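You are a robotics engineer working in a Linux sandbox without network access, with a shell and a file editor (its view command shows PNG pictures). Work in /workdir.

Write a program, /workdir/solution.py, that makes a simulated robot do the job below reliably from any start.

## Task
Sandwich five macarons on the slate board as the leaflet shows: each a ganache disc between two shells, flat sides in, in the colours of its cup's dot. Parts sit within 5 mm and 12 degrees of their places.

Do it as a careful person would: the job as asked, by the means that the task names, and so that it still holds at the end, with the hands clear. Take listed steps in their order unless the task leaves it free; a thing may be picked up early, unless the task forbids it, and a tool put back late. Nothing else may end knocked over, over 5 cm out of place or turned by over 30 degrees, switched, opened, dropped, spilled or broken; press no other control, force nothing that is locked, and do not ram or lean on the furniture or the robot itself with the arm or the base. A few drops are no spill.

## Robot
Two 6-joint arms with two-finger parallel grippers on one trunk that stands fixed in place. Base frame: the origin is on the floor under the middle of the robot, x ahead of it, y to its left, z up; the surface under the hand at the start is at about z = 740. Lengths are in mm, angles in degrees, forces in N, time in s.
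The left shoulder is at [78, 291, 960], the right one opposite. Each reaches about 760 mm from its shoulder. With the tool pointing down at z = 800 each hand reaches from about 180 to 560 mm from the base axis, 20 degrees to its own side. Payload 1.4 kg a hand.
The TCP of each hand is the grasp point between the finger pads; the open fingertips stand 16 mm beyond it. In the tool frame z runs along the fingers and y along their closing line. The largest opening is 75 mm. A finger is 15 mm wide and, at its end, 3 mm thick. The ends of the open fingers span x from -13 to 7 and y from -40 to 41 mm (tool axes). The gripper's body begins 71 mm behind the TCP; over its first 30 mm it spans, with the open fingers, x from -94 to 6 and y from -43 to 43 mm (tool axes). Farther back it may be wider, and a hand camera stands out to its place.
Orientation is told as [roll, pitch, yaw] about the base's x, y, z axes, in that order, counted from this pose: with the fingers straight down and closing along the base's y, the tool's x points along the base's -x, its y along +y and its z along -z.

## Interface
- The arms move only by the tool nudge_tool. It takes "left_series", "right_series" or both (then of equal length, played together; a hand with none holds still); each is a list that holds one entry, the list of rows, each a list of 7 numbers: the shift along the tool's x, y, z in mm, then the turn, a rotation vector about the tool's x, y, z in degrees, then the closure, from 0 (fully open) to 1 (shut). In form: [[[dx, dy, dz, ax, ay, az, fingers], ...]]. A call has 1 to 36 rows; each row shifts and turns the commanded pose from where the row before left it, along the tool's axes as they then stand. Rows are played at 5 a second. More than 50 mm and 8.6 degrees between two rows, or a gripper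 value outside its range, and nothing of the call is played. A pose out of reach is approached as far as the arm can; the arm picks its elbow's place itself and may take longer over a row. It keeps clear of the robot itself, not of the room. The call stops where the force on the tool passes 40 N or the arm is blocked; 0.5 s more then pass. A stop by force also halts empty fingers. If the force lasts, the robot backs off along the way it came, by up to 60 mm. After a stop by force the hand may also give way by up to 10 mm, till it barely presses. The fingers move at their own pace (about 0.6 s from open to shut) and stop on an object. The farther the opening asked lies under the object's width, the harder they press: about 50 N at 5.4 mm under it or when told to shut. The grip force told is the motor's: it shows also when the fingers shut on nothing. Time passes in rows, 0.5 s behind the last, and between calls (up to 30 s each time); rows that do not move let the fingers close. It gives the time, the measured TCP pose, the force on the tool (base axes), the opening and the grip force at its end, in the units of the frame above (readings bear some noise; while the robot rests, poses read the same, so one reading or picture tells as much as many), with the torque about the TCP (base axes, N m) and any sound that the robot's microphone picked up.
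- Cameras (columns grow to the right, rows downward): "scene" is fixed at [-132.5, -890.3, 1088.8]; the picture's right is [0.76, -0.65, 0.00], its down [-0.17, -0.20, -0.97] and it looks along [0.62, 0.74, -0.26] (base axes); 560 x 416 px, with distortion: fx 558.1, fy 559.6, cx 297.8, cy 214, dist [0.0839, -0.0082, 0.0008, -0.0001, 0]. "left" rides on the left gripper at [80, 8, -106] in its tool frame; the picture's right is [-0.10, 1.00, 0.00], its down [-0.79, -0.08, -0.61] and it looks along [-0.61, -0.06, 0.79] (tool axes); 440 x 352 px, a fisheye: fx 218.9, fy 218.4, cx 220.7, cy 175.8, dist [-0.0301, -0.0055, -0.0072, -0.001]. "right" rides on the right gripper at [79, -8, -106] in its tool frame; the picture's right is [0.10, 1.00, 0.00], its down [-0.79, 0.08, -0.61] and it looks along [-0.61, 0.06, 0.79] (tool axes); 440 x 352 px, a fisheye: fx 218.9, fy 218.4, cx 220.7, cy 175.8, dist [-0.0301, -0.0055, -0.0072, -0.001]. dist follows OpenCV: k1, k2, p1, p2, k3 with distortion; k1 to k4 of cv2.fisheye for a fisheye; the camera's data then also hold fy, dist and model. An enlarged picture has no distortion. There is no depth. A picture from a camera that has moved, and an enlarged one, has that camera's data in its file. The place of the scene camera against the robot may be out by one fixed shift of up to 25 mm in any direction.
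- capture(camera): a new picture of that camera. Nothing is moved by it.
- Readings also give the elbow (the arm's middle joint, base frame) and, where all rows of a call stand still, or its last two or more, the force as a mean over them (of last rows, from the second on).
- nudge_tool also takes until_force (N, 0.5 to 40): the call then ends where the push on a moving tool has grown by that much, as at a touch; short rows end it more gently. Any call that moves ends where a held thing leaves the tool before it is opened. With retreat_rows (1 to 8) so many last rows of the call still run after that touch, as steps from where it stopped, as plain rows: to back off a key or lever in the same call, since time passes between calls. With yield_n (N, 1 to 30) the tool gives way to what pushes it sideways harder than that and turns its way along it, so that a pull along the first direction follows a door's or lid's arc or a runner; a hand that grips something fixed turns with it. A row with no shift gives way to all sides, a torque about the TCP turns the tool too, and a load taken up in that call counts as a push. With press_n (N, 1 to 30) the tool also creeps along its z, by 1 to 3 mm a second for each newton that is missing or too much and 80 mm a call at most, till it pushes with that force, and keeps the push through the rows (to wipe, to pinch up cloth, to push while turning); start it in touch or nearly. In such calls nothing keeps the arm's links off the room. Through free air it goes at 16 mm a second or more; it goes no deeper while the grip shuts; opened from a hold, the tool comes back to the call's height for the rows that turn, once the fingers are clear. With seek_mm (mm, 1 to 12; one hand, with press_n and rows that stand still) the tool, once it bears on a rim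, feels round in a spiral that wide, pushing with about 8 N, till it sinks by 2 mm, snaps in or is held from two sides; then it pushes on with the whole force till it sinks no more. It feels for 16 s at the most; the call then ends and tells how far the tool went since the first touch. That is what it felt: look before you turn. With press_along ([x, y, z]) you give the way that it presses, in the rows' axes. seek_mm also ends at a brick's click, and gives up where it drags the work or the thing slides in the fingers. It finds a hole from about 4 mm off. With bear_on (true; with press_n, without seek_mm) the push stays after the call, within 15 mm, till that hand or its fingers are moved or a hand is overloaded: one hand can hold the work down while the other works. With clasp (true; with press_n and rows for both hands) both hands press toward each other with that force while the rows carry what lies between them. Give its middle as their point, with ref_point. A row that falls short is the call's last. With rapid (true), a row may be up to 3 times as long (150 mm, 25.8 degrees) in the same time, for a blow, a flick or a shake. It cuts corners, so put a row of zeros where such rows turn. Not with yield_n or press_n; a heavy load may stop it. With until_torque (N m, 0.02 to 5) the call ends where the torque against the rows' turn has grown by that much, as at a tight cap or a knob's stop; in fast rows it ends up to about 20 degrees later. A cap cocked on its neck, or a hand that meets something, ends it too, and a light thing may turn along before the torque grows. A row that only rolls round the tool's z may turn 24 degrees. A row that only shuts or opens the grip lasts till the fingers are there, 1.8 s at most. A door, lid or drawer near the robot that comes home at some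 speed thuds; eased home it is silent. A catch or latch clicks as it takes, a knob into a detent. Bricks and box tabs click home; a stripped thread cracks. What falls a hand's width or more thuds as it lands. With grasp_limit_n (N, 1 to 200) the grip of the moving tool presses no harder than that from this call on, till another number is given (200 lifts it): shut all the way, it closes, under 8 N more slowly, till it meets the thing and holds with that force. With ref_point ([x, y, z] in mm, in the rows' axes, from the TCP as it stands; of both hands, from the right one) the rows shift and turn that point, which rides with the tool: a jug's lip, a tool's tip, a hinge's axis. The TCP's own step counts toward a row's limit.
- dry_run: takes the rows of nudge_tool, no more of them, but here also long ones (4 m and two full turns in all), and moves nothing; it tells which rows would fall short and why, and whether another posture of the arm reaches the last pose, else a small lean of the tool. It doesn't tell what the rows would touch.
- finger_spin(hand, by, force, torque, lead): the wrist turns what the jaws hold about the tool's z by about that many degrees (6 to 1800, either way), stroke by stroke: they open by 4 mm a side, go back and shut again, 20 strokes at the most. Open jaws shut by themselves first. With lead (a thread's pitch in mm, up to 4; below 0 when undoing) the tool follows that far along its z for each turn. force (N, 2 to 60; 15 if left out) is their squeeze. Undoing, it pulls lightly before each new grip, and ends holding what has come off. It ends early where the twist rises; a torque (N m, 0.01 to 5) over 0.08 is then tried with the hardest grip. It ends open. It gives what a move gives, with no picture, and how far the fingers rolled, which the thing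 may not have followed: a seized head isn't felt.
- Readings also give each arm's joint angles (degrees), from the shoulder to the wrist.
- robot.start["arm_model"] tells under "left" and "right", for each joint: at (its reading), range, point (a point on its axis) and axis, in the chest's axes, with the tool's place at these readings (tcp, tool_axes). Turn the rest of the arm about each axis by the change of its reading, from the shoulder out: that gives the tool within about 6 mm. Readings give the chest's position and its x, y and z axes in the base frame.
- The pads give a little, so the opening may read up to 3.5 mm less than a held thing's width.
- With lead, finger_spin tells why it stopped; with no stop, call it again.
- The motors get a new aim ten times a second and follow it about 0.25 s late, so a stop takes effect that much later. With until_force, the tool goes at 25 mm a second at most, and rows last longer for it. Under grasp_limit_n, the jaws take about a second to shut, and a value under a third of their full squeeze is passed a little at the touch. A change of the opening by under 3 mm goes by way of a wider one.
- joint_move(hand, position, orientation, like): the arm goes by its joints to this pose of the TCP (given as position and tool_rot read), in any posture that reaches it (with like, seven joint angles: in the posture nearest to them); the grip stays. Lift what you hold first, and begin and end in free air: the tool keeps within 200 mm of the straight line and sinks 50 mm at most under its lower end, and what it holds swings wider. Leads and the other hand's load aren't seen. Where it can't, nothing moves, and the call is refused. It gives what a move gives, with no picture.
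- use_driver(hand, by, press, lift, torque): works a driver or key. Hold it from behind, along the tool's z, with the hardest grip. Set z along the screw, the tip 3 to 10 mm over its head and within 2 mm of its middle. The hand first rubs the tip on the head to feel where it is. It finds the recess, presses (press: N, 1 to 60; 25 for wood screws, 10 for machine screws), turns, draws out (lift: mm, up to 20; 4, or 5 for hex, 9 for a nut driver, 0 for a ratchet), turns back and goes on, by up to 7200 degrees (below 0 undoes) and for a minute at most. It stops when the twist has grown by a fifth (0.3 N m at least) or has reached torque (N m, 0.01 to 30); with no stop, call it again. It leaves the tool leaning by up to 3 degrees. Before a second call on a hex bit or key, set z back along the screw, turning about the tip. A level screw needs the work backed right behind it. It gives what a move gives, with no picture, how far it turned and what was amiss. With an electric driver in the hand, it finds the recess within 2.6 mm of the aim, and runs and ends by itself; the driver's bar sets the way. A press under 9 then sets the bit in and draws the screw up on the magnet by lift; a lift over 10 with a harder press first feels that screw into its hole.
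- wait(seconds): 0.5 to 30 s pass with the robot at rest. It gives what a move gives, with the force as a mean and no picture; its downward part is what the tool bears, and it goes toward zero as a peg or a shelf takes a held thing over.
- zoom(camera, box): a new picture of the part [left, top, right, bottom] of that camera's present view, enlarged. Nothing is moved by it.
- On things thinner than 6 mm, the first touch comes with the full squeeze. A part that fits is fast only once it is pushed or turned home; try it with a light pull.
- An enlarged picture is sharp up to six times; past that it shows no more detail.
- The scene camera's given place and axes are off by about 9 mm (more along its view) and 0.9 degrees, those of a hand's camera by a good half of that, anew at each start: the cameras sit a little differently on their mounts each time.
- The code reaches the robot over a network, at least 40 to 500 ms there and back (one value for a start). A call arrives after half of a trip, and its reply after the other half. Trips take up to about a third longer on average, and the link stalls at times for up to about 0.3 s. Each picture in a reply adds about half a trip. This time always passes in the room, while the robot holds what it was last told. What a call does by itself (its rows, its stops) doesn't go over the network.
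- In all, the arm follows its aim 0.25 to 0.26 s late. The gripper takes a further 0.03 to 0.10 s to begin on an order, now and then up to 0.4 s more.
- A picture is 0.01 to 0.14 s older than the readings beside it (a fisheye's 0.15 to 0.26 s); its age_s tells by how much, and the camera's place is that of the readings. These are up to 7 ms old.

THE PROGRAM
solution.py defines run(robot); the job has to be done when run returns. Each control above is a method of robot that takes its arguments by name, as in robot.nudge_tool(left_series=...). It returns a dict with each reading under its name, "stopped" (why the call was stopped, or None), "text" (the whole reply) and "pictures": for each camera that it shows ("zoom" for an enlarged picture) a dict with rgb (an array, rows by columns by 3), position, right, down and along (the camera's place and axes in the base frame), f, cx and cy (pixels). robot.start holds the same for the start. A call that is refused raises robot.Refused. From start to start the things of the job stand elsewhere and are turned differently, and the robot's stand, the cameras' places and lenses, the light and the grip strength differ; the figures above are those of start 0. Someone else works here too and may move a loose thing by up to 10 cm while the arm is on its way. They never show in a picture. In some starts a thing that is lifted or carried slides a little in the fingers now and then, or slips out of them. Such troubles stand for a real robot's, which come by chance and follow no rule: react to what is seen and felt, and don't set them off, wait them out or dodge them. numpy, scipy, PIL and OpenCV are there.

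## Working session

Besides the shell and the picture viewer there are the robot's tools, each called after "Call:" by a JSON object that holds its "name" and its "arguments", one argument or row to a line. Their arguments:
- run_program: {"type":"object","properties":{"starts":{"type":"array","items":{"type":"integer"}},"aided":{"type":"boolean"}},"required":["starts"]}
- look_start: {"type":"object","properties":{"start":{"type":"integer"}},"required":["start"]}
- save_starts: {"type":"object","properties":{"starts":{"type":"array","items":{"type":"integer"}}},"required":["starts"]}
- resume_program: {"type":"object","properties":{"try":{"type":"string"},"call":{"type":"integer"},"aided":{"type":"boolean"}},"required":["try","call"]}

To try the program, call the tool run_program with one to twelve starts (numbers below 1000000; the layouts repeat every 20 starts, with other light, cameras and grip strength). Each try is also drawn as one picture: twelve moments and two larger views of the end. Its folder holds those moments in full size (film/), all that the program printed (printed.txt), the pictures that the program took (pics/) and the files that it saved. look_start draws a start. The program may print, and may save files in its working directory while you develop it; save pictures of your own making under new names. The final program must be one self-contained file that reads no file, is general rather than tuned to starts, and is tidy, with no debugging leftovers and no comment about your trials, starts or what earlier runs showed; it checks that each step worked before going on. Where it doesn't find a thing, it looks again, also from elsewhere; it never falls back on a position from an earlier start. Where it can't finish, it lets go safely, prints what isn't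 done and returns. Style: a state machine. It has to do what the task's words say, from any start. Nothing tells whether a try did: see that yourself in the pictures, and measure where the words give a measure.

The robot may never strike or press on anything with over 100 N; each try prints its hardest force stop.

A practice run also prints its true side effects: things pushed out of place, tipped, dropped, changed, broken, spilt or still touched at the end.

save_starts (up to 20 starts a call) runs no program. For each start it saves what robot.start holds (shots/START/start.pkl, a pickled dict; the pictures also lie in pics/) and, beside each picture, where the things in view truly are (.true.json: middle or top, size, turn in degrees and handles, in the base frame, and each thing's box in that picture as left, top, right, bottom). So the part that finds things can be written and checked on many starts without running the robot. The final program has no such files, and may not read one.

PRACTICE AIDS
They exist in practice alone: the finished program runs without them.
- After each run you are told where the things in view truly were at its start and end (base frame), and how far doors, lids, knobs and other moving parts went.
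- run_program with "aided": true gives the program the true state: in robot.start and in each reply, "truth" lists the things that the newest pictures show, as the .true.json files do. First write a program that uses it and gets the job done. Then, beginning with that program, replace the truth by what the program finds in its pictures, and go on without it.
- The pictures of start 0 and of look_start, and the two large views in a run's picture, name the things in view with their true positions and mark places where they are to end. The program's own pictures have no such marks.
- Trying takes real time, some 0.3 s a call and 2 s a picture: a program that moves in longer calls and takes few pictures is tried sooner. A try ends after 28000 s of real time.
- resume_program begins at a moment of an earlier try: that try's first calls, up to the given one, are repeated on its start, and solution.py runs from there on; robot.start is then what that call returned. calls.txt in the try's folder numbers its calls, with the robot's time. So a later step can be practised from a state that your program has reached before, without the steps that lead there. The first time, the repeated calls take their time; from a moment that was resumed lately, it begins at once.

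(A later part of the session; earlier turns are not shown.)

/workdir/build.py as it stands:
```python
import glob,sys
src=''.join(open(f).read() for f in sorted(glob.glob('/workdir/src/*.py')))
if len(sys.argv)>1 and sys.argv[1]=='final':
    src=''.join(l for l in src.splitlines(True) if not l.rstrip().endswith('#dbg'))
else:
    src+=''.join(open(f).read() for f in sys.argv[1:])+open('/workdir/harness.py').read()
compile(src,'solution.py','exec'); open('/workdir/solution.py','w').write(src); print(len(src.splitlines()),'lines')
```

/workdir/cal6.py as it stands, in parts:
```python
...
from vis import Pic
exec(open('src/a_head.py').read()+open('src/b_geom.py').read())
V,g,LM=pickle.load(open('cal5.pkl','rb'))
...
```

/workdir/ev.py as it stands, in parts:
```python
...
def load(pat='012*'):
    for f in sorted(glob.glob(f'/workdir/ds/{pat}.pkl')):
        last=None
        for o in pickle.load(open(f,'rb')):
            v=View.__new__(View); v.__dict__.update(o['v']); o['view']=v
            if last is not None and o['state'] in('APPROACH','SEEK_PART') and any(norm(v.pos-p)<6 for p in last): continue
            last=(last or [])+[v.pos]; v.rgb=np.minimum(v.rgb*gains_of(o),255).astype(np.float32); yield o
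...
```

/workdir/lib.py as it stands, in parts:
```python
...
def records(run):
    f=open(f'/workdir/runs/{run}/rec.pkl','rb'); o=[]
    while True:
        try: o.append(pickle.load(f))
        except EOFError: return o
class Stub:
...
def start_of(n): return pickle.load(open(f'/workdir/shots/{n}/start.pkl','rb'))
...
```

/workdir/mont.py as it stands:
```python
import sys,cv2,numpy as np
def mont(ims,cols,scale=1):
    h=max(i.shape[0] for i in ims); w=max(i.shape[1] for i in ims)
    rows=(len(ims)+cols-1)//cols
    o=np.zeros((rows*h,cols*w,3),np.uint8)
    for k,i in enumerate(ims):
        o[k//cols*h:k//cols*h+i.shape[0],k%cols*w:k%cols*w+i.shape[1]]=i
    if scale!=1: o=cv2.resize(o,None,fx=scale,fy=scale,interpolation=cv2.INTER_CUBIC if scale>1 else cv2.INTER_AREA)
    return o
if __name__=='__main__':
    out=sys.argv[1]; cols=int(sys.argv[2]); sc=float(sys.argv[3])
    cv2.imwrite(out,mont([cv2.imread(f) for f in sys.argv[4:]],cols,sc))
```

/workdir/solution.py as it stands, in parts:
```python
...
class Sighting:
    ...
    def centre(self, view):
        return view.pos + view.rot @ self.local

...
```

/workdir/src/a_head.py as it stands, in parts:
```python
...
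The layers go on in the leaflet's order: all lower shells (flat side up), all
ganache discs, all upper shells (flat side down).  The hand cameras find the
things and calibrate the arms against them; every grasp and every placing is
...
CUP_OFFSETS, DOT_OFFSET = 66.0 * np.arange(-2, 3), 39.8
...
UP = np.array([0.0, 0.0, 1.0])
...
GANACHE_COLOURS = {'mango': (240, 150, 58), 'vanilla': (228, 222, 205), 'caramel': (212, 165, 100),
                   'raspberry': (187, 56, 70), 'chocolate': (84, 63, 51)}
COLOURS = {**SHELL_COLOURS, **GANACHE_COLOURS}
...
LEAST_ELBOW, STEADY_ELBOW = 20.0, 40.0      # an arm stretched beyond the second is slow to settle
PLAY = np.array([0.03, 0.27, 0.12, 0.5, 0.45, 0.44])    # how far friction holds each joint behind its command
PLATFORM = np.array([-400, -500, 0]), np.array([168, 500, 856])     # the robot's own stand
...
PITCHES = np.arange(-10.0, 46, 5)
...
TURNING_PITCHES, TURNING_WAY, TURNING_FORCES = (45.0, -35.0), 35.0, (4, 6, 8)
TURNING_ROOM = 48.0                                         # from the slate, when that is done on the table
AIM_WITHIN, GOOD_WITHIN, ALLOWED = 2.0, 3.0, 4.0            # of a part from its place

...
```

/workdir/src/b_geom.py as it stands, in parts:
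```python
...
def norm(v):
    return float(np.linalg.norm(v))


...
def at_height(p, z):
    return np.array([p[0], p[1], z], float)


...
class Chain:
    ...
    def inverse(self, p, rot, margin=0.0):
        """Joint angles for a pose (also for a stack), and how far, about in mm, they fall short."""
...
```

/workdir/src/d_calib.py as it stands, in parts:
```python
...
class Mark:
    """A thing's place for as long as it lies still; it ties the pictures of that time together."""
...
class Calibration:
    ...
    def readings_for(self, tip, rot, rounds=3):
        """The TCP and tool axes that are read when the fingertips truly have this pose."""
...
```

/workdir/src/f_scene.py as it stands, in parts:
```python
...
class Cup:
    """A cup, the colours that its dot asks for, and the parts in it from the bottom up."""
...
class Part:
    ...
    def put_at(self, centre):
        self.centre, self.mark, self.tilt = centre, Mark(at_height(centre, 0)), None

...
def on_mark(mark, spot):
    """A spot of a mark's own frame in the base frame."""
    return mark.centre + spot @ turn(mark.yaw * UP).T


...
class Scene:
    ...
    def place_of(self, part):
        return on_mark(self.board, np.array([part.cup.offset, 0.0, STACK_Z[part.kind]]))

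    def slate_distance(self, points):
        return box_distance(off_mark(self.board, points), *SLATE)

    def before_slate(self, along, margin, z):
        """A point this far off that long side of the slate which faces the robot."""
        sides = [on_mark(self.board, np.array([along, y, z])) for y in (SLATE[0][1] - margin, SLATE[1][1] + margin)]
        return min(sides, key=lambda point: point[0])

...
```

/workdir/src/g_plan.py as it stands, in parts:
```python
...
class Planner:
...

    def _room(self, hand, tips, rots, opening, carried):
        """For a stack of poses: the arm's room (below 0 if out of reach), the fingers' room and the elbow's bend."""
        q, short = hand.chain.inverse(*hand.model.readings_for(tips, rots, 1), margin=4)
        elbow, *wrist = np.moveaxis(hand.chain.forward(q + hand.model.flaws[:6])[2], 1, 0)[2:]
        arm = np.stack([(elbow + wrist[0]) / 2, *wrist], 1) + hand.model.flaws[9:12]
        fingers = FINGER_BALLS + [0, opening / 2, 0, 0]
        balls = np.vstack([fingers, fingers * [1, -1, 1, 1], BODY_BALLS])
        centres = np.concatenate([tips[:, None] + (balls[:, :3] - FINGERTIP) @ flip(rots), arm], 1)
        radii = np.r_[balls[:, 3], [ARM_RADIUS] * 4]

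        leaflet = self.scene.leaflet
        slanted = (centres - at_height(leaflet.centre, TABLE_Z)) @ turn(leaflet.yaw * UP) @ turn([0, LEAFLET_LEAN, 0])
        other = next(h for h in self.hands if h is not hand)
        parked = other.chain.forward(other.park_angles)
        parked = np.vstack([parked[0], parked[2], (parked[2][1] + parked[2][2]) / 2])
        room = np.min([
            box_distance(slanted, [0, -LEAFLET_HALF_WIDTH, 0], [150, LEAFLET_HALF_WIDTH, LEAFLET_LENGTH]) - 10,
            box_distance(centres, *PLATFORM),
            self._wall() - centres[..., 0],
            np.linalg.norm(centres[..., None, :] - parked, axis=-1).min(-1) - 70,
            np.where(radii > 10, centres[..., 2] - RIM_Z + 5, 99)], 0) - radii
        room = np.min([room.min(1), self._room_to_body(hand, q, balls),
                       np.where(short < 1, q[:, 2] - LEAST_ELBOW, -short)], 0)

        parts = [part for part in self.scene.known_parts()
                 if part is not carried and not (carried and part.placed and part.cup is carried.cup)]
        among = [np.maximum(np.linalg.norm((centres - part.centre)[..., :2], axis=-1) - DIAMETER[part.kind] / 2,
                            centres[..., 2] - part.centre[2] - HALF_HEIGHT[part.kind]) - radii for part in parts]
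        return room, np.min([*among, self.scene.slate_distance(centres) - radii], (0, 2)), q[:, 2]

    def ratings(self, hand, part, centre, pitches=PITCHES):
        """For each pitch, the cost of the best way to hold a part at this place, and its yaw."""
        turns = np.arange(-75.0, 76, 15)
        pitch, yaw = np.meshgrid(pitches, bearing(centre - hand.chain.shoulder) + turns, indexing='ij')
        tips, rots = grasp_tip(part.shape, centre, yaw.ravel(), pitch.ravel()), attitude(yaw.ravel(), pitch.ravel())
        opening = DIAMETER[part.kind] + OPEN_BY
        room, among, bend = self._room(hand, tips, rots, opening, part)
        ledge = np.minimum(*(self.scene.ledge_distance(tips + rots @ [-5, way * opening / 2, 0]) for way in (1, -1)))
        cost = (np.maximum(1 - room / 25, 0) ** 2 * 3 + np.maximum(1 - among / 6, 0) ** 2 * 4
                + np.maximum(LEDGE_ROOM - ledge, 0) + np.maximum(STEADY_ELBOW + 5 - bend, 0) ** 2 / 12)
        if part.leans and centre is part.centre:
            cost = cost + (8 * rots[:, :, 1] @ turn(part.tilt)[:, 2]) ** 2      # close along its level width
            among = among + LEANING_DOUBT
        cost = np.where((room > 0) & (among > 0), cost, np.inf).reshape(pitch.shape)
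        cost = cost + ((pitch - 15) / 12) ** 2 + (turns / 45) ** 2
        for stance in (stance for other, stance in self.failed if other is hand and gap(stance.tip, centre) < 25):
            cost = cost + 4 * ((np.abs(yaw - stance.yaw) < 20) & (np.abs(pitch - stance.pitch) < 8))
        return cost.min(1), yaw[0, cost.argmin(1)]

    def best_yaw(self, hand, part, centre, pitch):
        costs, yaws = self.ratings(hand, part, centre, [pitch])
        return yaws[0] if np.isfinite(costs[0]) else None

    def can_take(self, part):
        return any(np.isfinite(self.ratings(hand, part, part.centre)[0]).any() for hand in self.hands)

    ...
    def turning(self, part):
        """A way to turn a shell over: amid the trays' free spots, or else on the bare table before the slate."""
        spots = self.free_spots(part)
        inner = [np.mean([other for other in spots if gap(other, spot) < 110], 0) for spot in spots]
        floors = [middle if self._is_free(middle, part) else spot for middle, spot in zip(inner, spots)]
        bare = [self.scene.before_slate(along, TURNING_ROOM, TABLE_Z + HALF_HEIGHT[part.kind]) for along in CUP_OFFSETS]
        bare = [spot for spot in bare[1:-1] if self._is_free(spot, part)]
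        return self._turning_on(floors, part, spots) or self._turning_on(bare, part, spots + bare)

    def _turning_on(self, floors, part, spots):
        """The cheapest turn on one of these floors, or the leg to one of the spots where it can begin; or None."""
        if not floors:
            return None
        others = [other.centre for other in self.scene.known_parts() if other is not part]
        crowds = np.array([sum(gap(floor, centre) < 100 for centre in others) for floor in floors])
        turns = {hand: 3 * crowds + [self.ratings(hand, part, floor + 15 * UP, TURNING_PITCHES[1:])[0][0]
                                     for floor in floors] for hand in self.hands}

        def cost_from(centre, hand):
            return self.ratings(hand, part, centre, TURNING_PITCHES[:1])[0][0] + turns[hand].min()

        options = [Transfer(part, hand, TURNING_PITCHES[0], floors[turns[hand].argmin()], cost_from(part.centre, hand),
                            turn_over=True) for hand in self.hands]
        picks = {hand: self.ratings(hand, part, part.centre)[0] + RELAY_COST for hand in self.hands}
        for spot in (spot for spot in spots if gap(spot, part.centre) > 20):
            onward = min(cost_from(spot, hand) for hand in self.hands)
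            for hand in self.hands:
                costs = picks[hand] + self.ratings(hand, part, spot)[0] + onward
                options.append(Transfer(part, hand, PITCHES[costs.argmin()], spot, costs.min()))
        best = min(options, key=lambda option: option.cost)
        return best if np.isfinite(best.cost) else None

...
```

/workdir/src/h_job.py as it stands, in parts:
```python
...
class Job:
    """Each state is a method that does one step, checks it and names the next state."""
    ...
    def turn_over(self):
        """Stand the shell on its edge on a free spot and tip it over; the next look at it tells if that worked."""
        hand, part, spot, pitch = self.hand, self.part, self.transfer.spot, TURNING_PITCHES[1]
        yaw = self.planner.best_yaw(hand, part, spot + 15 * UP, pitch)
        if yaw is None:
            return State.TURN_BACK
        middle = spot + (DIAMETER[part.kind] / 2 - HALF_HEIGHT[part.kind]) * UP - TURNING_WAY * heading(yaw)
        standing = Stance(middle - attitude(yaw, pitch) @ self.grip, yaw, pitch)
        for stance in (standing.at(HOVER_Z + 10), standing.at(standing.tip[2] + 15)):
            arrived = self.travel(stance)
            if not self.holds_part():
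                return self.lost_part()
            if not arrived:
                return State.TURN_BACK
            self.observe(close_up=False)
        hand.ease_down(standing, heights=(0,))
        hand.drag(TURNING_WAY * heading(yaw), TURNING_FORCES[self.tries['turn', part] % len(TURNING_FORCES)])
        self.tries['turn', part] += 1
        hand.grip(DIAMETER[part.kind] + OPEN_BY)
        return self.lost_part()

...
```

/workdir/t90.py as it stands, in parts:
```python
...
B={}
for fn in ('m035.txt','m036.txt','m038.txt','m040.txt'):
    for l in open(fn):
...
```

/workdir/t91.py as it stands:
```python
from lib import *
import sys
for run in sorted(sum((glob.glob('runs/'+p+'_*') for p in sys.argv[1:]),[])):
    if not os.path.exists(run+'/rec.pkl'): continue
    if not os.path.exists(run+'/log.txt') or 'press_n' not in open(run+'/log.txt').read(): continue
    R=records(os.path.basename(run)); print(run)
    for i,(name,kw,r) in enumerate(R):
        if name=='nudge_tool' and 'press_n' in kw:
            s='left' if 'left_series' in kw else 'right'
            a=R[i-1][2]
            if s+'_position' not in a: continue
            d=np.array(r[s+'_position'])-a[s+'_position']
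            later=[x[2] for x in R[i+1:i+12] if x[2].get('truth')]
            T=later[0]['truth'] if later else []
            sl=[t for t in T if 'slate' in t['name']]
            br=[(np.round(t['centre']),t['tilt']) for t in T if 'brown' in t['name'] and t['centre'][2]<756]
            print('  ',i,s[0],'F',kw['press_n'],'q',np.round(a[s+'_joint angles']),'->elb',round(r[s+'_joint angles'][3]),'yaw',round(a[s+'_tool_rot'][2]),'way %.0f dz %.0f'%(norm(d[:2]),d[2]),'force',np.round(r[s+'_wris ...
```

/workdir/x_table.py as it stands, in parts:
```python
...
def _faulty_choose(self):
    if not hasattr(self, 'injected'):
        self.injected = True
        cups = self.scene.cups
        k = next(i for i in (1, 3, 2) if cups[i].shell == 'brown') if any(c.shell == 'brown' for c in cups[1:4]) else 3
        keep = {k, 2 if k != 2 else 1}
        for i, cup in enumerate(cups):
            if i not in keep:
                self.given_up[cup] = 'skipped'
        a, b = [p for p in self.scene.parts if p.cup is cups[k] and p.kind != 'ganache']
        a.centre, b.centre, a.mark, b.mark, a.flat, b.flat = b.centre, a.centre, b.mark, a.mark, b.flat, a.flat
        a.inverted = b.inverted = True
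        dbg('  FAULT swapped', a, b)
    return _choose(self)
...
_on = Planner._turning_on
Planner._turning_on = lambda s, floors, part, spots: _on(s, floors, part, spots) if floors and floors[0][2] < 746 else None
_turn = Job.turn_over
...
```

```bash
cd /workdir && python3 t91.py 031 033 034 | cut -c1-170; grep -n "^==\|TURN\|find\|plan" runs/042_start15/log.txt | sed -n '25,110p' | cut -c1-130
```

```text
runs/031_start201
runs/031_start221
runs/033_start223
   94 l F 4 q [18. 63.  0. 69. 64. 60. 57.] ->elb 59 yaw 42 way 26 dz -3 force [-4. -1.  4.] slate [432.0, -184.0] 
   405 r F 4 q [-37.  62.   0.  73.  73.  64.  42.] ->elb 60 yaw -86 way 25 dz -2 force [-2.  4.  4.] slate [432.0, -184.0] 
runs/033_start226
   93 l F 4 q [ 46.  65.   0.  66.  67. 122. -57.] ->elb 55 yaw -108 way 25 dz -3 force [-2.  4.  4.] slate [322.0, -170.0] 
   370 r F 4 q [-48.  64.   0.  69.  74.  74.  28.] ->elb 56 yaw -80 way 28 dz -10 force [ 2. -2. -0.] slate [322.0, -170.0] 
   519 r F 6 q [-48.  65.   0.  67.  75.  74.  28.] ->elb 47 yaw -80 way 40 dz -15 force [-9. 10. 20.] slate [322.0, -170.0] 
runs/033_start227
   135 l F 4 q [ 48.  64.   0.  70.  77. 103. -17.] ->elb 51 yaw -68 way 32 dz -6 force [-0. -2. 10.] slate [418.0, -240.0] 
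   228 l F 6 q [ 48.  63.   0.  72.  76. 103. -17.] ->elb 55 yaw -68 way 21 dz -4 force [-3.  4.  8.] slate [418.0, -240.0] 
   462 r F 4 q [-47.  62.   0.  74.  66.  59.  58.] ->elb 65 yaw -112 way 26 dz -2 force [-0.  5.  4.] slate [418.0, -240.0] 
   700 r F 6 q [-47.  61.   0.  74.  66.  59.  58.] ->elb 64 yaw -112 way 27 dz -11 force [-2.  6.  7.] slate [418.0, -240.0] 
runs/033_start229
   115 l F 4 q [ 40.  66.   0.  65.  77. 110. -34.] ->elb 47 yaw -79 way 29 dz -3 force [-4.  6.  7.] slate [433.0, -241.0] 
   449 l F 4 q [ 40.  66.   0.  66.  76. 110. -34.] ->elb 49 yaw -79 way 26 dz -2 force [-2.  4.  3.] slate [432.0, -240.0] 
   692 l F 6 q [19. 64.  0. 70. 78. 78. 14.] ->elb 50 yaw -2 way 39 dz -15 force [-4.  2.  4.] slate [432.0, -240.0] 
runs/033_start232
   344 r F 4 q [-54.  65.   0.  67.  71.  64.  46.] ->elb 53 yaw -105 way 28 dz -2 force [-1.  5.  4.] slate [367.0, -222.0] 
   508 r F 6 q [-55.  66.   0.  64.  72.  64.  45.] ->elb 48 yaw -104 way 26 dz -6 force [-1.  2.  4.] slate [367.0, -222.0] 
runs/033_start233
   93 l F 4 q [10. 57.  0. 84. 72. 82. 13.] ->elb 69 yaw 6 way 25 dz -3 force [-4.  0.  4.] slate [339.0, -118.0] 
   378 r F 4 q [-30.  61.   0.  77.  75.  76.  22.] ->elb 62 yaw -56 way 25 dz -2 force [-3.  3.  5.] slate [339.0, -118.0] 
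   555 r F 6 q [-30.  61.   0.  76.  76.  76.  21.] ->elb 61 yaw -55 way 20 dz -6 force [-3.  3.  5.] slate [339.0, -118.0] 
   578 r F 8 q [-30.  61.   0.  77.  76.  76.  20.] ->elb 61 yaw -54 way 23 dz -12 force [-4.  3.  8.] slate [339.0, -118.0] 
   601 r F 4 q [-15.  61.   0.  76.  76. 101. -16.] ->elb 60 yaw 5 way 26 dz -6 force [-5.  0.  4.] slate [339.0, -118.0] 
runs/033_start234
   608 r F 4 q [-43.  65.   0.  67.  75.  76.  18.] ->elb 47 yaw -64 way 55 dz -11 force [-10.  10.  22.] slate [451.0, -194.0] 
runs/033_start235
   94 l F 4 q [ 52.  65.   0.  65.  65. 118. -58.] ->elb 54 yaw -113 way 28 dz -3 force [-1.  4.  4.] slate [475.0, -255.0] 
   362 l F 4 q [ 51.  65.   0.  66.  64. 118. -59.] ->elb 55 yaw -114 way 30 dz -10 force [-1.  4.  3.] slate [475.0, -254.0] 
   570 l F 6 q [ 43.  64.   0.  68.  71. 112. -43.] ->elb 52 yaw -91 way 26 dz -7 force [-0.  5.  6.] slate [475.0, -254.0] 
runs/034_start226
   93 l F 4 q [ 46.  65.   0.  66.  67. 122. -57.] ->elb 56 yaw -108 way 27 dz -3 force [0. 5. 5.] slate [322.0, -170.0] 
   424 r F 4 q [-48.  66.   0.  67.  75.  74.  28.] ->elb 49 yaw -80 way 38 dz -4 force [-4.  3. 10.] slate [322.0, -170.0] 
   579 l F 4 q [ 37.  62.   0.  74.  78. 105. -18.] ->elb 58 yaw -60 way 29 dz -10 force [-3.  2.  2.] slate [322.0, -170.0] 
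   619 r F 6 q [-48.  66.   0.  66.  75.  74.  28.] ->elb 47 yaw -80 way 38 dz -13 force [-10.  10.  20.] slate [322.0, -170.0] 
runs/034_start227
   109 l F 4 q [ 48.  63.   0.  72.  77. 103. -17.] ->elb 53 yaw -68 way 32 dz -10 force [-2.  1.  2.] slate [418.0, -240.0] 
   199 l F 6 q [ 48.  63.   0.  72.  76. 103. -17.] ->elb 54 yaw -68 way 25 dz -4 force [-3.  3. 11.] slate [418.0, -240.0] 
   445 r F 4 q [-47.  62.   0.  74.  65.  60.  58.] ->elb 64 yaw -112 way 27 dz -3 force [-0.  4.  4.] slate [418.0, -240.0] 
   604 r F 6 q [-47.  62.   0.  73.  67.  59.  58.] ->elb 63 yaw -112 way 27 dz -12 force [-1.  5.  8.] slate [418.0, -240.0] 
runs/034_start233
   95 l F 4 q [10. 58.  0. 84. 72. 82. 13.] ->elb 69 yaw 5 way 24 dz -2 force [-4.  0.  4.] slate [339.0, -118.0] 
   419 r F 4 q [-30.  61.   0.  77.  75.  76.  22.] ->elb 63 yaw -56 way 24 dz -2 force [-2.  3.  4.] slate [339.0, -118.0] 
   721 r F 4 q [-30.  61.   0.  76.  76.  76.  21.] ->elb 61 yaw -55 way 24 dz -2 force [-3.  2.  4.] slate [339.0, -118.0] 
   752 r F 6 q [-30.  61.   0.  76.  76.  76.  20.] ->elb 60 yaw -54 way 20 dz -3 force [-3.  2.  6.] slate [339.0, -118.0] 
129:== RELEASE purple lower shell
133:== CHECK purple lower shell
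138:== CHOOSE purple lower shell
139:  plan brown lower shell left 35.0 [522.2  46.1 749. ] 38.37266845725354
142:== APPROACH brown lower shell
152:== GRASP brown lower shell
158:== CARRY brown lower shell
161:== AIM brown lower shell
165:== CLOSE_IN brown lower shell
171:== SET_DOWN brown lower shell
182:== RELEASE brown lower shell
186:== CHECK brown lower shell
189:== CHOOSE brown lower shell
190:  plan brown lower shell right 45.0 [ 371.1 -183.6  745. ] 30.30473332463012
193:== APPROACH brown lower shell
203:== GRASP brown lower shell
213:== TURN_OVER brown lower shell
214:  TURN brown lower shell [ 371.1 -183.6  745. ] ('TRUE', ([535.0, 43.0, 749.0], 0))
229:  TURNED State.SEEK_PART
230:== SEEK_PART brown lower shell
238:  find brown lower shell [ 370.  -154.8  749. ] 1.74 0.22
239:== CHOOSE brown lower shell
240:  plan brown lower shell left 20.0 [522.2  46.1 749. ] 4.236111111111112
243:== APPROACH brown lower shell
250:== CHOOSE brown lower shell
251:  plan brown lower shell right 15.0 None 0.0
254:== APPROACH brown lower shell
266:== GRASP brown lower shell
276:== CARRY brown lower shell
279:== AIM brown lower shell
284:== CLOSE_IN brown lower shell
291:== SET_DOWN brown lower shell
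301:== RELEASE brown lower shell
305:== CHECK brown lower shell
310:== CHOOSE brown lower shell
311:  plan vanilla ganache right 15.0 None 0.0
312:== APPROACH vanilla ganache
321:== GRASP vanilla ganache
329:== CARRY vanilla ganache
332:== AIM vanilla ganache
338:== CLOSE_IN vanilla ganache
345:== SET_DOWN vanilla ganache
357:== RELEASE vanilla ganache
361:== CHECK vanilla ganache
366:== CHOOSE vanilla ganache
367:  plan caramel ganache right 25.0 None 1.388888888888889
368:== APPROACH caramel ganache
377:== GRASP caramel ganache
385:== CARRY caramel ganache
388:== AIM caramel ganache
394:== CLOSE_IN caramel ganache
401:== SET_DOWN caramel ganache
413:== RELEASE caramel ganache
417:== CHECK caramel ganache
422:== CHOOSE caramel ganache
423:  plan purple upper shell left 15.0 [522.2  46.1 749. ] 3.8888888888888893
426:== APPROACH purple upper shell
436:== GRASP purple upper shell
444:== CARRY purple upper shell
447:== AIM purple upper shell
451:== CLOSE_IN purple upper shell
457:== SET_DOWN purple upper shell
466:== RELEASE purple upper shell
470:== CHECK purple upper shell
473:== CHOOSE purple upper shell
474:  plan purple upper shell right 25.0 None 1.388888888888889
477:== APPROACH purple upper shell
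487:== GRASP purple upper shell
495:== CARRY purple upper shell
498:== AIM purple upper shell
504:== CLOSE_IN purple upper shell
511:== SET_DOWN purple upper shell
521:== RELEASE purple upper shell
525:== CHECK purple upper shell
530:== CHOOSE purple upper shell
531:  plan brown upper shell left 45.0 [522.2  46.1 749. ] 43.39743062019909
534:== APPROACH brown upper shell
546:== SEEK_PART brown upper shell
554:  find brown upper shell [638.5 107.3 749. ] 1.79 0.00
555:== CHOOSE brown upper shell
556:  plan brown upper shell left 35.0 [522.2  46.1 749. ] 34.78587342052282
559:== APPROACH brown upper shell
569:== GRASP brown upper shell
579:== CARRY brown upper shell
582:== AIM brown upper shell
586:== CLOSE_IN brown upper shell
```

```bash
cd /workdir && python3 - <<'E'
p='src/g_plan.py'; s=open(p).read()
def rep(a,b):
    global s
    assert s.count(a)==1,a
    s=s.replace(a,b)
rep('''    def _room(self, hand, tips, rots, opening, carried):
''','''    def _room(self, hand, tips, rots, opening, carried, sink=0.0):
''')
rep('''        return room, np.min([*among, self.scene.slate_distance(centres) - radii], (0, 2)), q[:, 2]
''','''        return room, np.min([*among, self.scene.slate_distance(centres - sink * UP) - radii], (0, 2)), q[:, 2]
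''')
rep('''    def ratings(self, hand, part, centre, pitches=PITCHES):
        """For each pitch, the cost of the best way to hold a part at this place, and its yaw."""
''','''    def ratings(self, hand, part, centre, pitches=PITCHES, sink=0.0):
        """For each pitch, the cost of the best way to hold a part at this place, and its yaw.

        The hand stays clear of the slate even if it sinks by the given height."""
''')
rep('''        room, among, bend = self._room(hand, tips, rots, opening, part)
''','''        room, among, bend = self._room(hand, tips, rots, opening, part, sink)
''')
rep('''    def can_take(self, part):
''','''    def tipping(self, hand, part, floor):
        """The cost and the yaw of the best way to tip a shell over on this floor."""
        costs, yaws = self.ratings(hand, part, floor + 15 * UP, TURNING_PITCHES[1:], TURNING_SINK)
        return costs[0], yaws[0]

    def can_take(self, part):
''')
rep('''        turns = {hand: 3 * crowds + [self.ratings(hand, part, floor + 15 * UP, TURNING_PITCHES[1:])[0][0]
                                     for floor in floors] for hand in self.hands}
''','''        turns = {hand: 3 * crowds + [self.tipping(hand, part, floor)[0] for floor in floors] for hand in self.hands}
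        if not np.isfinite(list(turns.values())).any():
            return None
''')
rep('''        if not floors:
            return None
''','')
rep("for spot in bare[1:-1] if","for spot in bare if")
open(p,'w').write(s)
p='src/h_job.py'; s=open(p).read()
rep('''        yaw = self.planner.best_yaw(hand, part, spot + 15 * UP, pitch)
        if yaw is None:
''','''        cost, yaw = self.planner.tipping(hand, part, spot)
        if not np.isfinite(cost):
''')
open(p,'w').write(s)
p='src/a_head.py'; s=open(p).read()
rep('''TURNING_ROOM = 48.0                                         # from the slate, when that is done on the table
''','''TURNING_SINK = 18.0                                         # of the fingers' backs, which lie level meanwhile
TURNING_ROOM = 58.0                                         # from the slate, when that is done on the table
''')
open(p,'w').write(s)
E
cat > t92.py <<'E'
from lib import *
B={}
for fn in ('m035.txt','m036.txt','m038.txt','m040.txt'):
    for l in open(fn):
        t=l.split(); B[int(t[0])%20]=[float(x) for x in t[1:4]]
job=Job(Stub(start_of(14))); sc=job.scene
for lay in sorted(B):
  bx,by,a=B[lay]
  for stacked in (0,1):
    sc.leaflet=Mark(np.array([bx+105.,by,0]),0.); m=Mark(np.array([bx,by,0]),a); sc.board=Mark(on_mark(m,np.array([0,13.5,0.])),a)
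    job.planner.free_up_to=bx+280
    sc.cups=[Cup(o,s,g) for o,s,g in zip(CUP_OFFSETS,['green','yellow','purple','brown','blue'],['chocolate','mango','vanilla','caramel','raspberry'])]
    p=Part('lower',sc.cups[3]); p.put_at(np.array([330.,-202,745])); p.inverted=True
    sc.parts=[p]
    if stacked:
        for c in sc.cups:
            q=Part('upper',c); q.put_at(sc.place_of(q)); sc.parts.append(q)
    out=[]
    for al in CUP_OFFSETS:
        f=sc.before_slate(al,TURNING_ROOM,745.)
        r=[(job.planner.tipping(h,p,f),h.side[0]) for h in job.planner.hands]
        (c,y),s=min(r)
        out.append('(%3.0f,%4.0f) %s'%(f[0],f[1],'%s %3.0f y%4.0f'%(s,c,y) if np.isfinite(c) else '     -     '))
    print('%2d %4.0f'%(lay,a),stacked,' '.join(out))
E
python3 t92.py
```

```text
 0 -107 0 (324, -81) r  21 y  85 (305,-144) r  21 y  77 (285,-207) r  22 y  82 (266,-271) r  23 y  83 (247,-334)      -     
 0 -107 1 (324, -81) r  21 y  85 (305,-144) r  21 y  77 (285,-207) r  22 y  82 (266,-271) r  23 y  83 (247,-334)      -     
 1  -91 0 (314, -49) r  21 y  90 (313,-115) r  22 y  96 (312,-181) r  23 y 100 (311,-247)      -      (310,-313) r  23 y -78
 1  -91 1 (314, -49) r  21 y  90 (313,-115) r  22 y  96 (312,-181) r  23 y 100 (311,-247)      -      (310,-313) r  23 y -78
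 2  -85 0 (360, -90) r  22 y  95 (366,-156) r  23 y 100 (371,-222)      -      (377,-288)      -      (383,-353) r  22 y -69
 2  -85 1 (360, -90) r  22 y  95 (366,-156) r  23 y 100 (371,-222)      -      (377,-288)      -      (383,-353) r  22 y -69
 3   83 0 (316,-303)      -      (324,-237) r  23 y  88 (332,-172) r  22 y  85 (340,-106) r  22 y  95 (348, -41) r  22 y 102
 3   83 1 (316,-303)      -      (324,-237) r  23 y  88 (332,-172) r  22 y  85 (340,-106) r  22 y  95 (348, -41) r  22 y 102
 4  -83 0 (263, -18) r  21 y  99 (271, -84) r  22 y 106 (279,-149) r  23 y 110 (287,-215)      -      (295,-280) r  23 y -70
 4  -83 1 (263, -18) r  21 y  99 (271, -84) r  22 y 106 (279,-149) r  23 y 110 (287,-215)      -      (295,-280) r  23 y -70
 5  -91 0 (243, -73) r  20 y  81 (242,-139) r  24 y  86 (241,-205)      -      (240,-271)      -      (239,-337) r  23 y -87
 5  -91 1 (243, -73) r  20 y  81 (242,-139) r  24 y  86 (241,-205)      -      (240,-271)      -      (239,-337) r  23 y -87
 6  106 0 (262,-325) r  22 y -67 (244,-261)      -      (226,-198)      -      (208,-134)      -      (190, -71)      -     
 6  106 1 (262,-325) r  22 y -67 (244,-261)      -      (226,-198)      -      (208,-134)      -      (190, -71)      -     
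 7  -82 0 (300,-123) r  22 y  96 (309,-189) r  23 y  99 (318,-254)      -      (327,-319)      -      (336,-385) r  22 y -77
 7  -82 1 (300,-123) r  22 y  96 (309,-189) r  23 y  99 (318,-254)      -      (327,-319)      -      (336,-385) r  22 y -77
 8  -71 0 (174, -55)      -      (195,-117)      -      (217,-180)      -      (238,-242)      -      (259,-305) r  22 y -61
 8  -71 1 (174, -55)      -      (195,-117)      -      (217,-180)      -      (238,-242)      -      (259,-305) r  22 y -61
 9 -106 0 (372, -86) r  22 y  94 (354,-150) r  22 y  87 (336,-213) r  22 y  77 (318,-277) r  23 y  80 (300,-340)      -     
 9 -106 1 (372, -86) r  22 y  94 (354,-150) r  22 y  87 (336,-213) r  22 y  77 (318,-277) r  23 y  80 (300,-340)      -     
10  -94 0 (323,  18) l  22 y-107 (319, -48) r  22 y 104 (314,-114) r  22 y  96 (310,-180) r  23 y 101 (305,-246) r  24 y  88
10  -94 1 (323,  18) l  22 y-107 (319, -48) r  22 y 104 (314,-114) r  22 y  96 (310,-180) r  23 y 101 (305,-246) r  24 y  88
11  -78 0 (261, -90) r  21 y  91 (274,-154) r  23 y 109 (288,-219)      -      (302,-284)      -      (316,-348) r  22 y -71
11  -78 1 (261, -90) r  21 y  91 (274,-154) r  23 y 109 (288,-219)      -      (302,-284)      -      (316,-348) r  22 y -71
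12  -87 0 (259, -95) r  21 y  91 (263,-161) r  22 y  94 (266,-227) r  24 y  94 (270,-293)      -      (273,-359) r  22 y -76
12  -87 1 (259, -95) r  21 y  91 (263,-161) r  22 y  94 (266,-227) r  24 y  94 (270,-293)      -      (273,-359) r  22 y -76
13  -87 0 (231,   9)      -      (235, -57)      -      (238,-123)      -      (242,-189)      -      (245,-255)      -     
13  -87 1 (231,   9)      -      (235, -57)      -      (238,-123)      -      (242,-189)      -      (245,-255)      -     
14  -79 0 (327, -84) r  22 y  99 (339,-148) r  23 y 103 (352,-213)      -      (364,-278)      -      (377,-343) r  22 y -68
14  -79 1 (327, -84) r  22 y  99 (339,-148) r  23 y 103 (352,-213)      -      (364,-278)      -      (377,-343) r  22 y -68
15  -91 0 (376,-121) r  22 y  89 (375,-187) r  23 y  95 (374,-253)      -      (373,-319)      -      (372,-385) r  22 y -75
15  -91 1 (376,-121) r  22 y  89 (375,-187) r  23 y  95 (374,-253)      -      (373,-319)      -      (372,-385) r  22 y -75
16  -98 0 (247, -63) r  20 y  82 (238,-129) r  21 y  89 (229,-194)      -      (220,-259)      -      (211,-325)      -     
16  -98 1 (247, -63) r  20 y  82 (238,-129) r  21 y  89 (229,-194)      -      (220,-259)      -      (211,-325)      -     
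17  -99 0 (398, -88) r  22 y  92 (388,-153) r  22 y  84 (377,-218) r  23 y  89 (367,-283)      -      (357,-349) r  23 y -84
17  -99 1 (398, -88) r  22 y  92 (388,-153) r  22 y  84 (377,-218) r  23 y  89 (367,-283)      -      (357,-349) r  23 y -84
18  -83 0 (223, -88)      -      (231,-154)      -      (239,-219)      -      (247,-285)      -      (255,-350) r  22 y -74
18  -83 1 (223, -88)      -      (231,-154)      -      (239,-219)      -      (247,-285)      -      (255,-350) r  22 y -74
19  -76 0 (248,  -8)      -      (264, -72)      -      (280,-136) r  23 y 112 (296,-200)      -      (312,-265) r  23 y -67
19  -76 1 (248,  -8)      -      (264, -72)      -      (280,-136) r  23 y 112 (296,-200)      -      (312,-265) r  23 y -67
```

```bash
cd /workdir && cat > t93.py <<'E'
from lib import *
print([j['range'] for j in start_of(14)['arm_model']['right']['joints']] if 'joints' in start_of(14)['arm_model']['right'] else start_of(14)['arm_model']['right'])
rows=[]
for run in sorted(sum((glob.glob('runs/'+p+'_*') for p in ('033','034','042')),[])):
    if not os.path.exists(run+'/log.txt') or 'press_n' not in open(run+'/log.txt').read(): continue
    R=records(os.path.basename(run))
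    for i,(name,kw,r) in enumerate(R):
        if name=='nudge_tool' and 'press_n' in kw:
            s='left' if 'left_series' in kw else 'right'
            a=R[i-1][2]
            if s+'_position' not in a: continue
            d=np.array(r[s+'_position'])-a[s+'_position']
            rows.append((norm(d[:2]),run[5:],s[0],np.round(a[s+'_joint angles'])[[1,3,4,5]],np.round(r[s+'_joint angles'])[[1,3,4,5]],round(d[2]),round(r['clock']-a['clock'],1),r['text']))
rows.sort(key=lambda r:-r[0])
for r in rows[:32]: print('%3.0f'%r[0],*r[1:7])
print(rows[0][7][:1500]); print(rows[1][7][:900])
E
python3 t93.py
```

```text
{'at': [-28.71, 4.98, 0.0, 94.52, 80.8, 90.52, -28.27], 'range': [[-148.0, 173.0], [-88.0, 118.0], [0.0, 0.0], [2.0, 175.0], [-88.0, 88.0], [2.0, 178.0], [-118.0, 118.0]], 'point': [[60.0, -300.0, -40.9], [77.6, -309.6, 0.0], [77.6, -309.6, 0.0], [97.7, -320.6, 263.0], [318.3, -441.4, 281.7], [352.6, -460.2, 207.5], [317.6, -441.5, 172.4]], 'axis': [[0.0, 0.0, 1.0], [0.4804, 0.8771, 0.0], [0.0, 0.0, 0.0], [0.4804, 0.8771, 0.0], [0.4804, 0.8771, 0.0], [-0.877, 0.4804, 0.0052], [-0.009, -0.0054, -0.9999]], 'slides': [False, False, False, False, False, False, False], 'tcp': [272.4, -441.8, 41.8], 'tool_axes': [[-0.9999, 0.0076, 0.0089], [0.0076, 1.0, -0.0055], [-0.009, -0.0054, -0.9999]]}
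144 042_start14 r [65. 67. 76. 94.] [ 76.  35.  73. 100.] 1 5.5
 55 033_start234 r [65. 67. 75. 76.] [75. 47. 81. 75.] -11 5.0
 44 042_start15 r [65. 71. 78. 84.] [73. 52. 84. 84.] -8 5.1
 42 042_start14 r [62. 76. 72. 88.] [69. 60. 79. 88.] 0 4.6
 40 033_start226 r [65. 67. 75. 74.] [77. 47. 82. 73.] -15 4.6
 39 033_start229 l [64. 70. 78. 78.] [75. 50. 86. 78.] -15 5.2
 38 034_start226 r [66. 66. 75. 74.] [76. 47. 83. 73.] -13 4.6
 38 034_start226 r [66. 67. 75. 74.] [75. 49. 83. 73.] -4 5.2
 35 042_start15 r [62. 76. 76. 84.] [70. 59. 84. 84.] -1 4.6
 32 034_start227 l [ 63.  72.  77. 103.] [ 74.  53.  86. 103.] -10 4.7
 32 033_start227 l [ 64.  70.  77. 103.] [ 74.  51.  88. 103.] -6 5.2
 31 042_start10 r [62. 74. 78. 96.] [72. 56. 87. 95.] -6 4.7
 30 033_start235 l [ 65.  66.  64. 118.] [ 72.  55.  71. 118.] -10 4.8
 29 034_start226 l [ 62.  74.  78. 105.] [ 72.  58.  86. 105.] -10 4.7
 29 033_start229 l [ 66.  65.  77. 110.] [ 76.  47.  88. 110.] -3 4.7
 29 042_start15 r [ 50.  99.  48. 120.] [ 55.  91.  54. 121.] -2 4.8
 28 033_start235 l [ 65.  65.  65. 118.] [ 71.  54.  73. 119.] -3 4.8
 28 042_start2 r [ 54.  92.  55. 119.] [ 59.  85.  60. 119.] -8 4.7
 28 033_start226 r [64. 69. 74. 74.] [72. 56. 80. 74.] -10 4.4
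 28 033_start232 r [65. 67. 71. 64.] [73. 53. 80. 64.] -2 4.9
 27 042_start3 r [56. 88. 72. 77.] [63. 75. 80. 77.] 1 5.0
 27 034_start227 r [62. 73. 67. 59.] [69. 63. 73. 59.] -12 4.7
 27 034_start227 r [62. 74. 65. 60.] [68. 64. 72. 58.] -3 4.7
 27 033_start227 r [61. 74. 66. 59.] [68. 64. 72. 58.] -11 4.7
 27 042_start14 r [ 46. 106.  43. 117.] [ 51.  99.  48. 118.] -2 4.6
 27 042_start17 r [ 59.  82.  62. 113.] [ 66.  70.  71. 113.] -3 4.9
 27 034_start226 l [ 65.  66.  67. 122.] [ 71.  56.  74. 124.] -3 4.7
 26 033_start232 r [66. 64. 72. 64.] [75. 48. 82. 63.] -6 5.4
 26 033_start233 r [ 61.  76.  76. 101.] [ 71.  60.  85. 101.] -6 4.9
 26 033_start229 l [ 66.  66.  76. 110.] [ 75.  49.  88. 110.] -2 4.6
 26 033_start227 r [62. 74. 66. 59.] [68. 65. 73. 58.] -2 4.7
 26 042_start3 r [ 60.  80.  69. 115.] [ 66.  69.  76. 115.] -3 4.9
clock: 700.0
left_position: [231.7, 502.2, 979.3]
left_tool_rot: [-1.8, 4.2, 57.1]
left_wrist_force: [0.0, 0.4, 0.2]
left_ft_torque: [-0.01, 0.03, -0.02]
left_grip_width: 74.9
left_grasp_force: 0.0
left_joint angles: [-51.9, 11.7, 0.0, 92.7, 79.6, 87.8, 5.2]
left_elbow: [104.8, 357.8, 1218.9]
right_position: [470.4, -69.9, 761.0]
right_tool_rot: [-9.1, 6.5, 50.4]
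right_wrist_force: [-321.5, -184.3, 156.5]
right_ft_torque: [6.07, -6.8, 1.52]
right_grip_width: 25.9
right_grasp_force: 0.0
right_joint angles: [34.5, 75.9, 0.0, 34.9, 72.9, 100.5, -16.1]
right_elbow: [288.0, -144.1, 1023.9]
right joints allow a turn about the tool's z of: [140.0, -100.0]
chest position: [-5.9, -1.0, 960.0]
chest axes: [[1.0, -0.0001, 0.0066], [0.0001, 1.0, 0.0011], [-0.0066, -0.0011, 1.0]]
stops so far: 1, the hardest at 282 N
stopped in row 19 (right hand): the force on the tool passed its limit at 282 N (the readings are from after the stop); the commanded pose is now the measured one
clock: 1101.2
left_position: [239.2, 505.1, 980.6]
left_tool_rot: [-2.1, 4.5, 55.9]
left_wrist_force: [1.0, -0.1, 0.4]
left_ft_torque: [0.01, 0.0, -0.03]
left_grip_width: 74.8
left_grasp_force: 0.0
left_joint angles: [-51.1, 13.5, 0.0, 90.3, 80.5, 87.5, 4.7]
left_elbow: [110.9, 364.2, 1216.9]
right_position: [377.5, -532.9, 754.2]
right_tool_rot: [7.2, 25.5, -63.7]
right_wrist_force: [-10.3, 9.5, 22.1]
right_ft_torque: [-0.87, -0.23, -0.08]
right_grip_width: 40.0
right_grasp_force: 11.2
right_joint angles: [-44.4, 74.7, 0.0, 46.7, 80.6, 75.0, 17.9]
right_elbow: [255.9, -492.0, 1029.2]
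right joints allow a turn about the tool's z of: [100.0, -140.0]
chest position: [-0.4, 0.4, 959.9]
chest axes: [[1.0, 0.0, 0.0004], [0.0, 1.0, -0.0005], [-0.0004, 0.0005, 1.0]]
```

```bash
cd /workdir && python3 - <<'E'
p='src/g_plan.py'; s=open(p).read()
def rep(a,b):
    global s
    assert s.count(a)==1,a
    s=s.replace(a,b)
rep('''    def _room(self, hand, tips, rots, opening, carried, sink=0.0):
        """For a stack of poses: the arm's room (below 0 if out of reach), the fingers' room and the elbow's bend."""
        q, short = hand.chain.inverse(*hand.model.readings_for(tips, rots, 1), margin=4)
''','''    def _room(self, hand, tips, rots, opening, carried, tipping=False):
        """For a stack of poses: the arm's room (below 0 if out of reach), the fingers' room and the elbow's bend."""
        margin, sink = (TURNING_MARGIN, TURNING_SINK) if tipping else (JOINT_MARGIN, 0.0)
        q, short = hand.chain.inverse(*hand.model.readings_for(tips, rots, 1), margin=margin)
''')
rep('''pitches=PITCHES, sink=0.0):
        """For each pitch, the cost of the best way to hold a part at this place, and its yaw.

        The hand stays clear of the slate even if it sinks by the given height."""
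''','''pitches=PITCHES, tipping=False):
        """For each pitch, the cost of the best way to hold a part at this place, and its yaw."""
''')
rep("opening, part, sink)","opening, part, tipping)")
rep("TURNING_PITCHES[1:], TURNING_SINK)","TURNING_PITCHES[1:], tipping=True)")
open(p,'w').write(s)
p='src/a_head.py'; s=open(p).read()
rep('''TURNING_SINK = 18.0 ''','''TURNING_MARGIN = 11.0                                       # a pressing arm is unsteady near its joints' limits
TURNING_SINK = 18.0 ''')
rep('''PLAY = np''','''JOINT_MARGIN = 4.0                          # kept from the ends of the joints' ranges
PLAY = np''')
open(p,'w').write(s)
E
cat > t94.py <<'E'
from lib import *
from multiprocessing import Pool
def one(lay):
    global TURNING_MARGIN
    T={}
    for f in glob.glob(f'shots/{lay}/pics/*.true.json'):
        d=json.load(open(f)); d=d if isinstance(d,list) else next(v for v in d.values() if isinstance(v,list))
        for t in d: T[t['name'],tuple(np.round(t.get('centre',t.get('middle',[0,0,0]))))]=t
    sl=next(t for t in T.values() if 'slate' in t['name'])
    job=Job(Stub(start_of(lay))); sc=job.scene
    m=Mark(at_height(np.array(sl['centre'],float),0),sl['yaw']); sc.board=Mark(on_mark(m,np.array([0,13.5,0.])),sl['yaw'])
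    sc.leaflet=Mark(m.centre+[105,0,0],0.)
    sh=[t for t in T.values() if 'shell' in t['name']]; ga=[t for t in T.values() if 'ganache disc' in t['name']]
    job.planner.free_up_to=max(t['centre'][0] for t in sh+ga)+75
    sc.cups=[Cup(o,s,g) for o,s,g in zip(CUP_OFFSETS,['green','yellow','purple','brown','blue'],['chocolate','mango','vanilla','caramel','raspberry'])]
    p=Part('lower',sc.cups[3]); p.put_at(np.array([330.,-202,745])); p.inverted=True; sc.parts=[p]
    out=''
    for mg in (4,11):
        TURNING_MARGIN=mg; out+=' | m%d '%mg
        for group in ([np.array(t['centre'],float) for t in sh],[np.array(t['centre'],float) for t in ga],[sc.before_slate(a,TURNING_ROOM,745.) for a in CUP_OFFSETS]):
            out+=''.join(next((h.side[0] for h in job.planner.hands if np.isfinite(job.planner.tipping(h,p,f)[0])),'.') for f in sorted(group,key=lambda f:f[0])).ljust(10 if len(group)>5 else 5)+' '
    return '%2d %s'%(lay,out)
with Pool(4) as P: print('\n'.join(P.map(one,range(20))))
E
python3 t94.py
```

```text
 0  | m4 llll.l.... rr... .rrrr  | m11 llll.l.... rr... .rrrr 
 1  | m4 llllll.... rr.r. r.rrr  | m11 llllll.... rr.r. r.rrr 
 2  | m4 llll.l.... .r... rr..r  | m11 llll.l.... .r... rr..r 
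 3  | m4 lll....... rr... .rrrr  | m11 lll....... rr... .rrrr 
 4  | m4 llllll.... rrrr. .rr.r  | m11 llllll.... rrrr. .rr.r 
 5  | m4 llllll.... rrrrr r..rr  | m11 llllll.... rrrrr r..rr 
 6  | m4 llll...... rr.r. ....r  | m11 llll...... rr.r. ....r 
 7  | m4 lllll..... r.... rr..r  | m11 lllll..... r.... rr..r 
 8  | m4 llllll.... rrrrr ....r  | m11 llllll.... rrrrr ....r 
 9  | m4 llll...... ..... .rrrr  | m11 llll...... ..... .rrrr 
10  | m4 llllll.... rrrrr rrrrr  | m11 llllll.... rrrrr rrrrr 
11  | m4 llllll.... rrr.. rr..r  | m11 llllll.... rrr.. rr..r 
12  | m4 lrllllll.. rr... rrr.r  | m11 lrllllll.. rr... rrr.r 
13  | m4 llllllll.. rrrr. .....  | m11 llllllll.. rrrr. ..... 
14  | m4 ll........ rrr.. rr..r  | m11 ll........ rrr.. rr..r 
15  | m4 ll........ ..... r..rr  | m11 ll........ ..... r..rr 
16  | m4 llllll.... r.... ...rr  | m11 llllll.... r.... ...rr 
17  | m4 lll....... rr... r.rrr  | m11 lll....... rr... r.rrr 
18  | m4 llllll.... rrrrr ....r  | m11 llllll.... rrrrr ....r 
19  | m4 llllll.... rrrrr ..r.r  | m11 llllll.... rrrrr ..r.r 
```

```bash
cd /workdir && python3 - <<'E'
s=open('x_table.py').read()
a=s.index("        k = next("); b=s.index("        for i, cup in")
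s=s[:a]+"        k = next(i for i in range(5) if cups[i].shell == 'blue')\n        keep = {k}\n"+s[b:]
s=s.replace("if floors and floors[0][2] < 746 else None","if floors and (floors[0][2] < 746 or s.scene.board.centre[0] < 415) else None")
open('x_table.py','w').write(s)
E
python3 build.py x_table.py && echo "    raise RuntimeError('development build')" >> solution.py; python3 t90.py 2>/dev/null | head -1
```

```text
2198 lines
('right', 45.0, array([326.42, -84.27, 745.  ]), np.float64(30.08053086763699), True)
```

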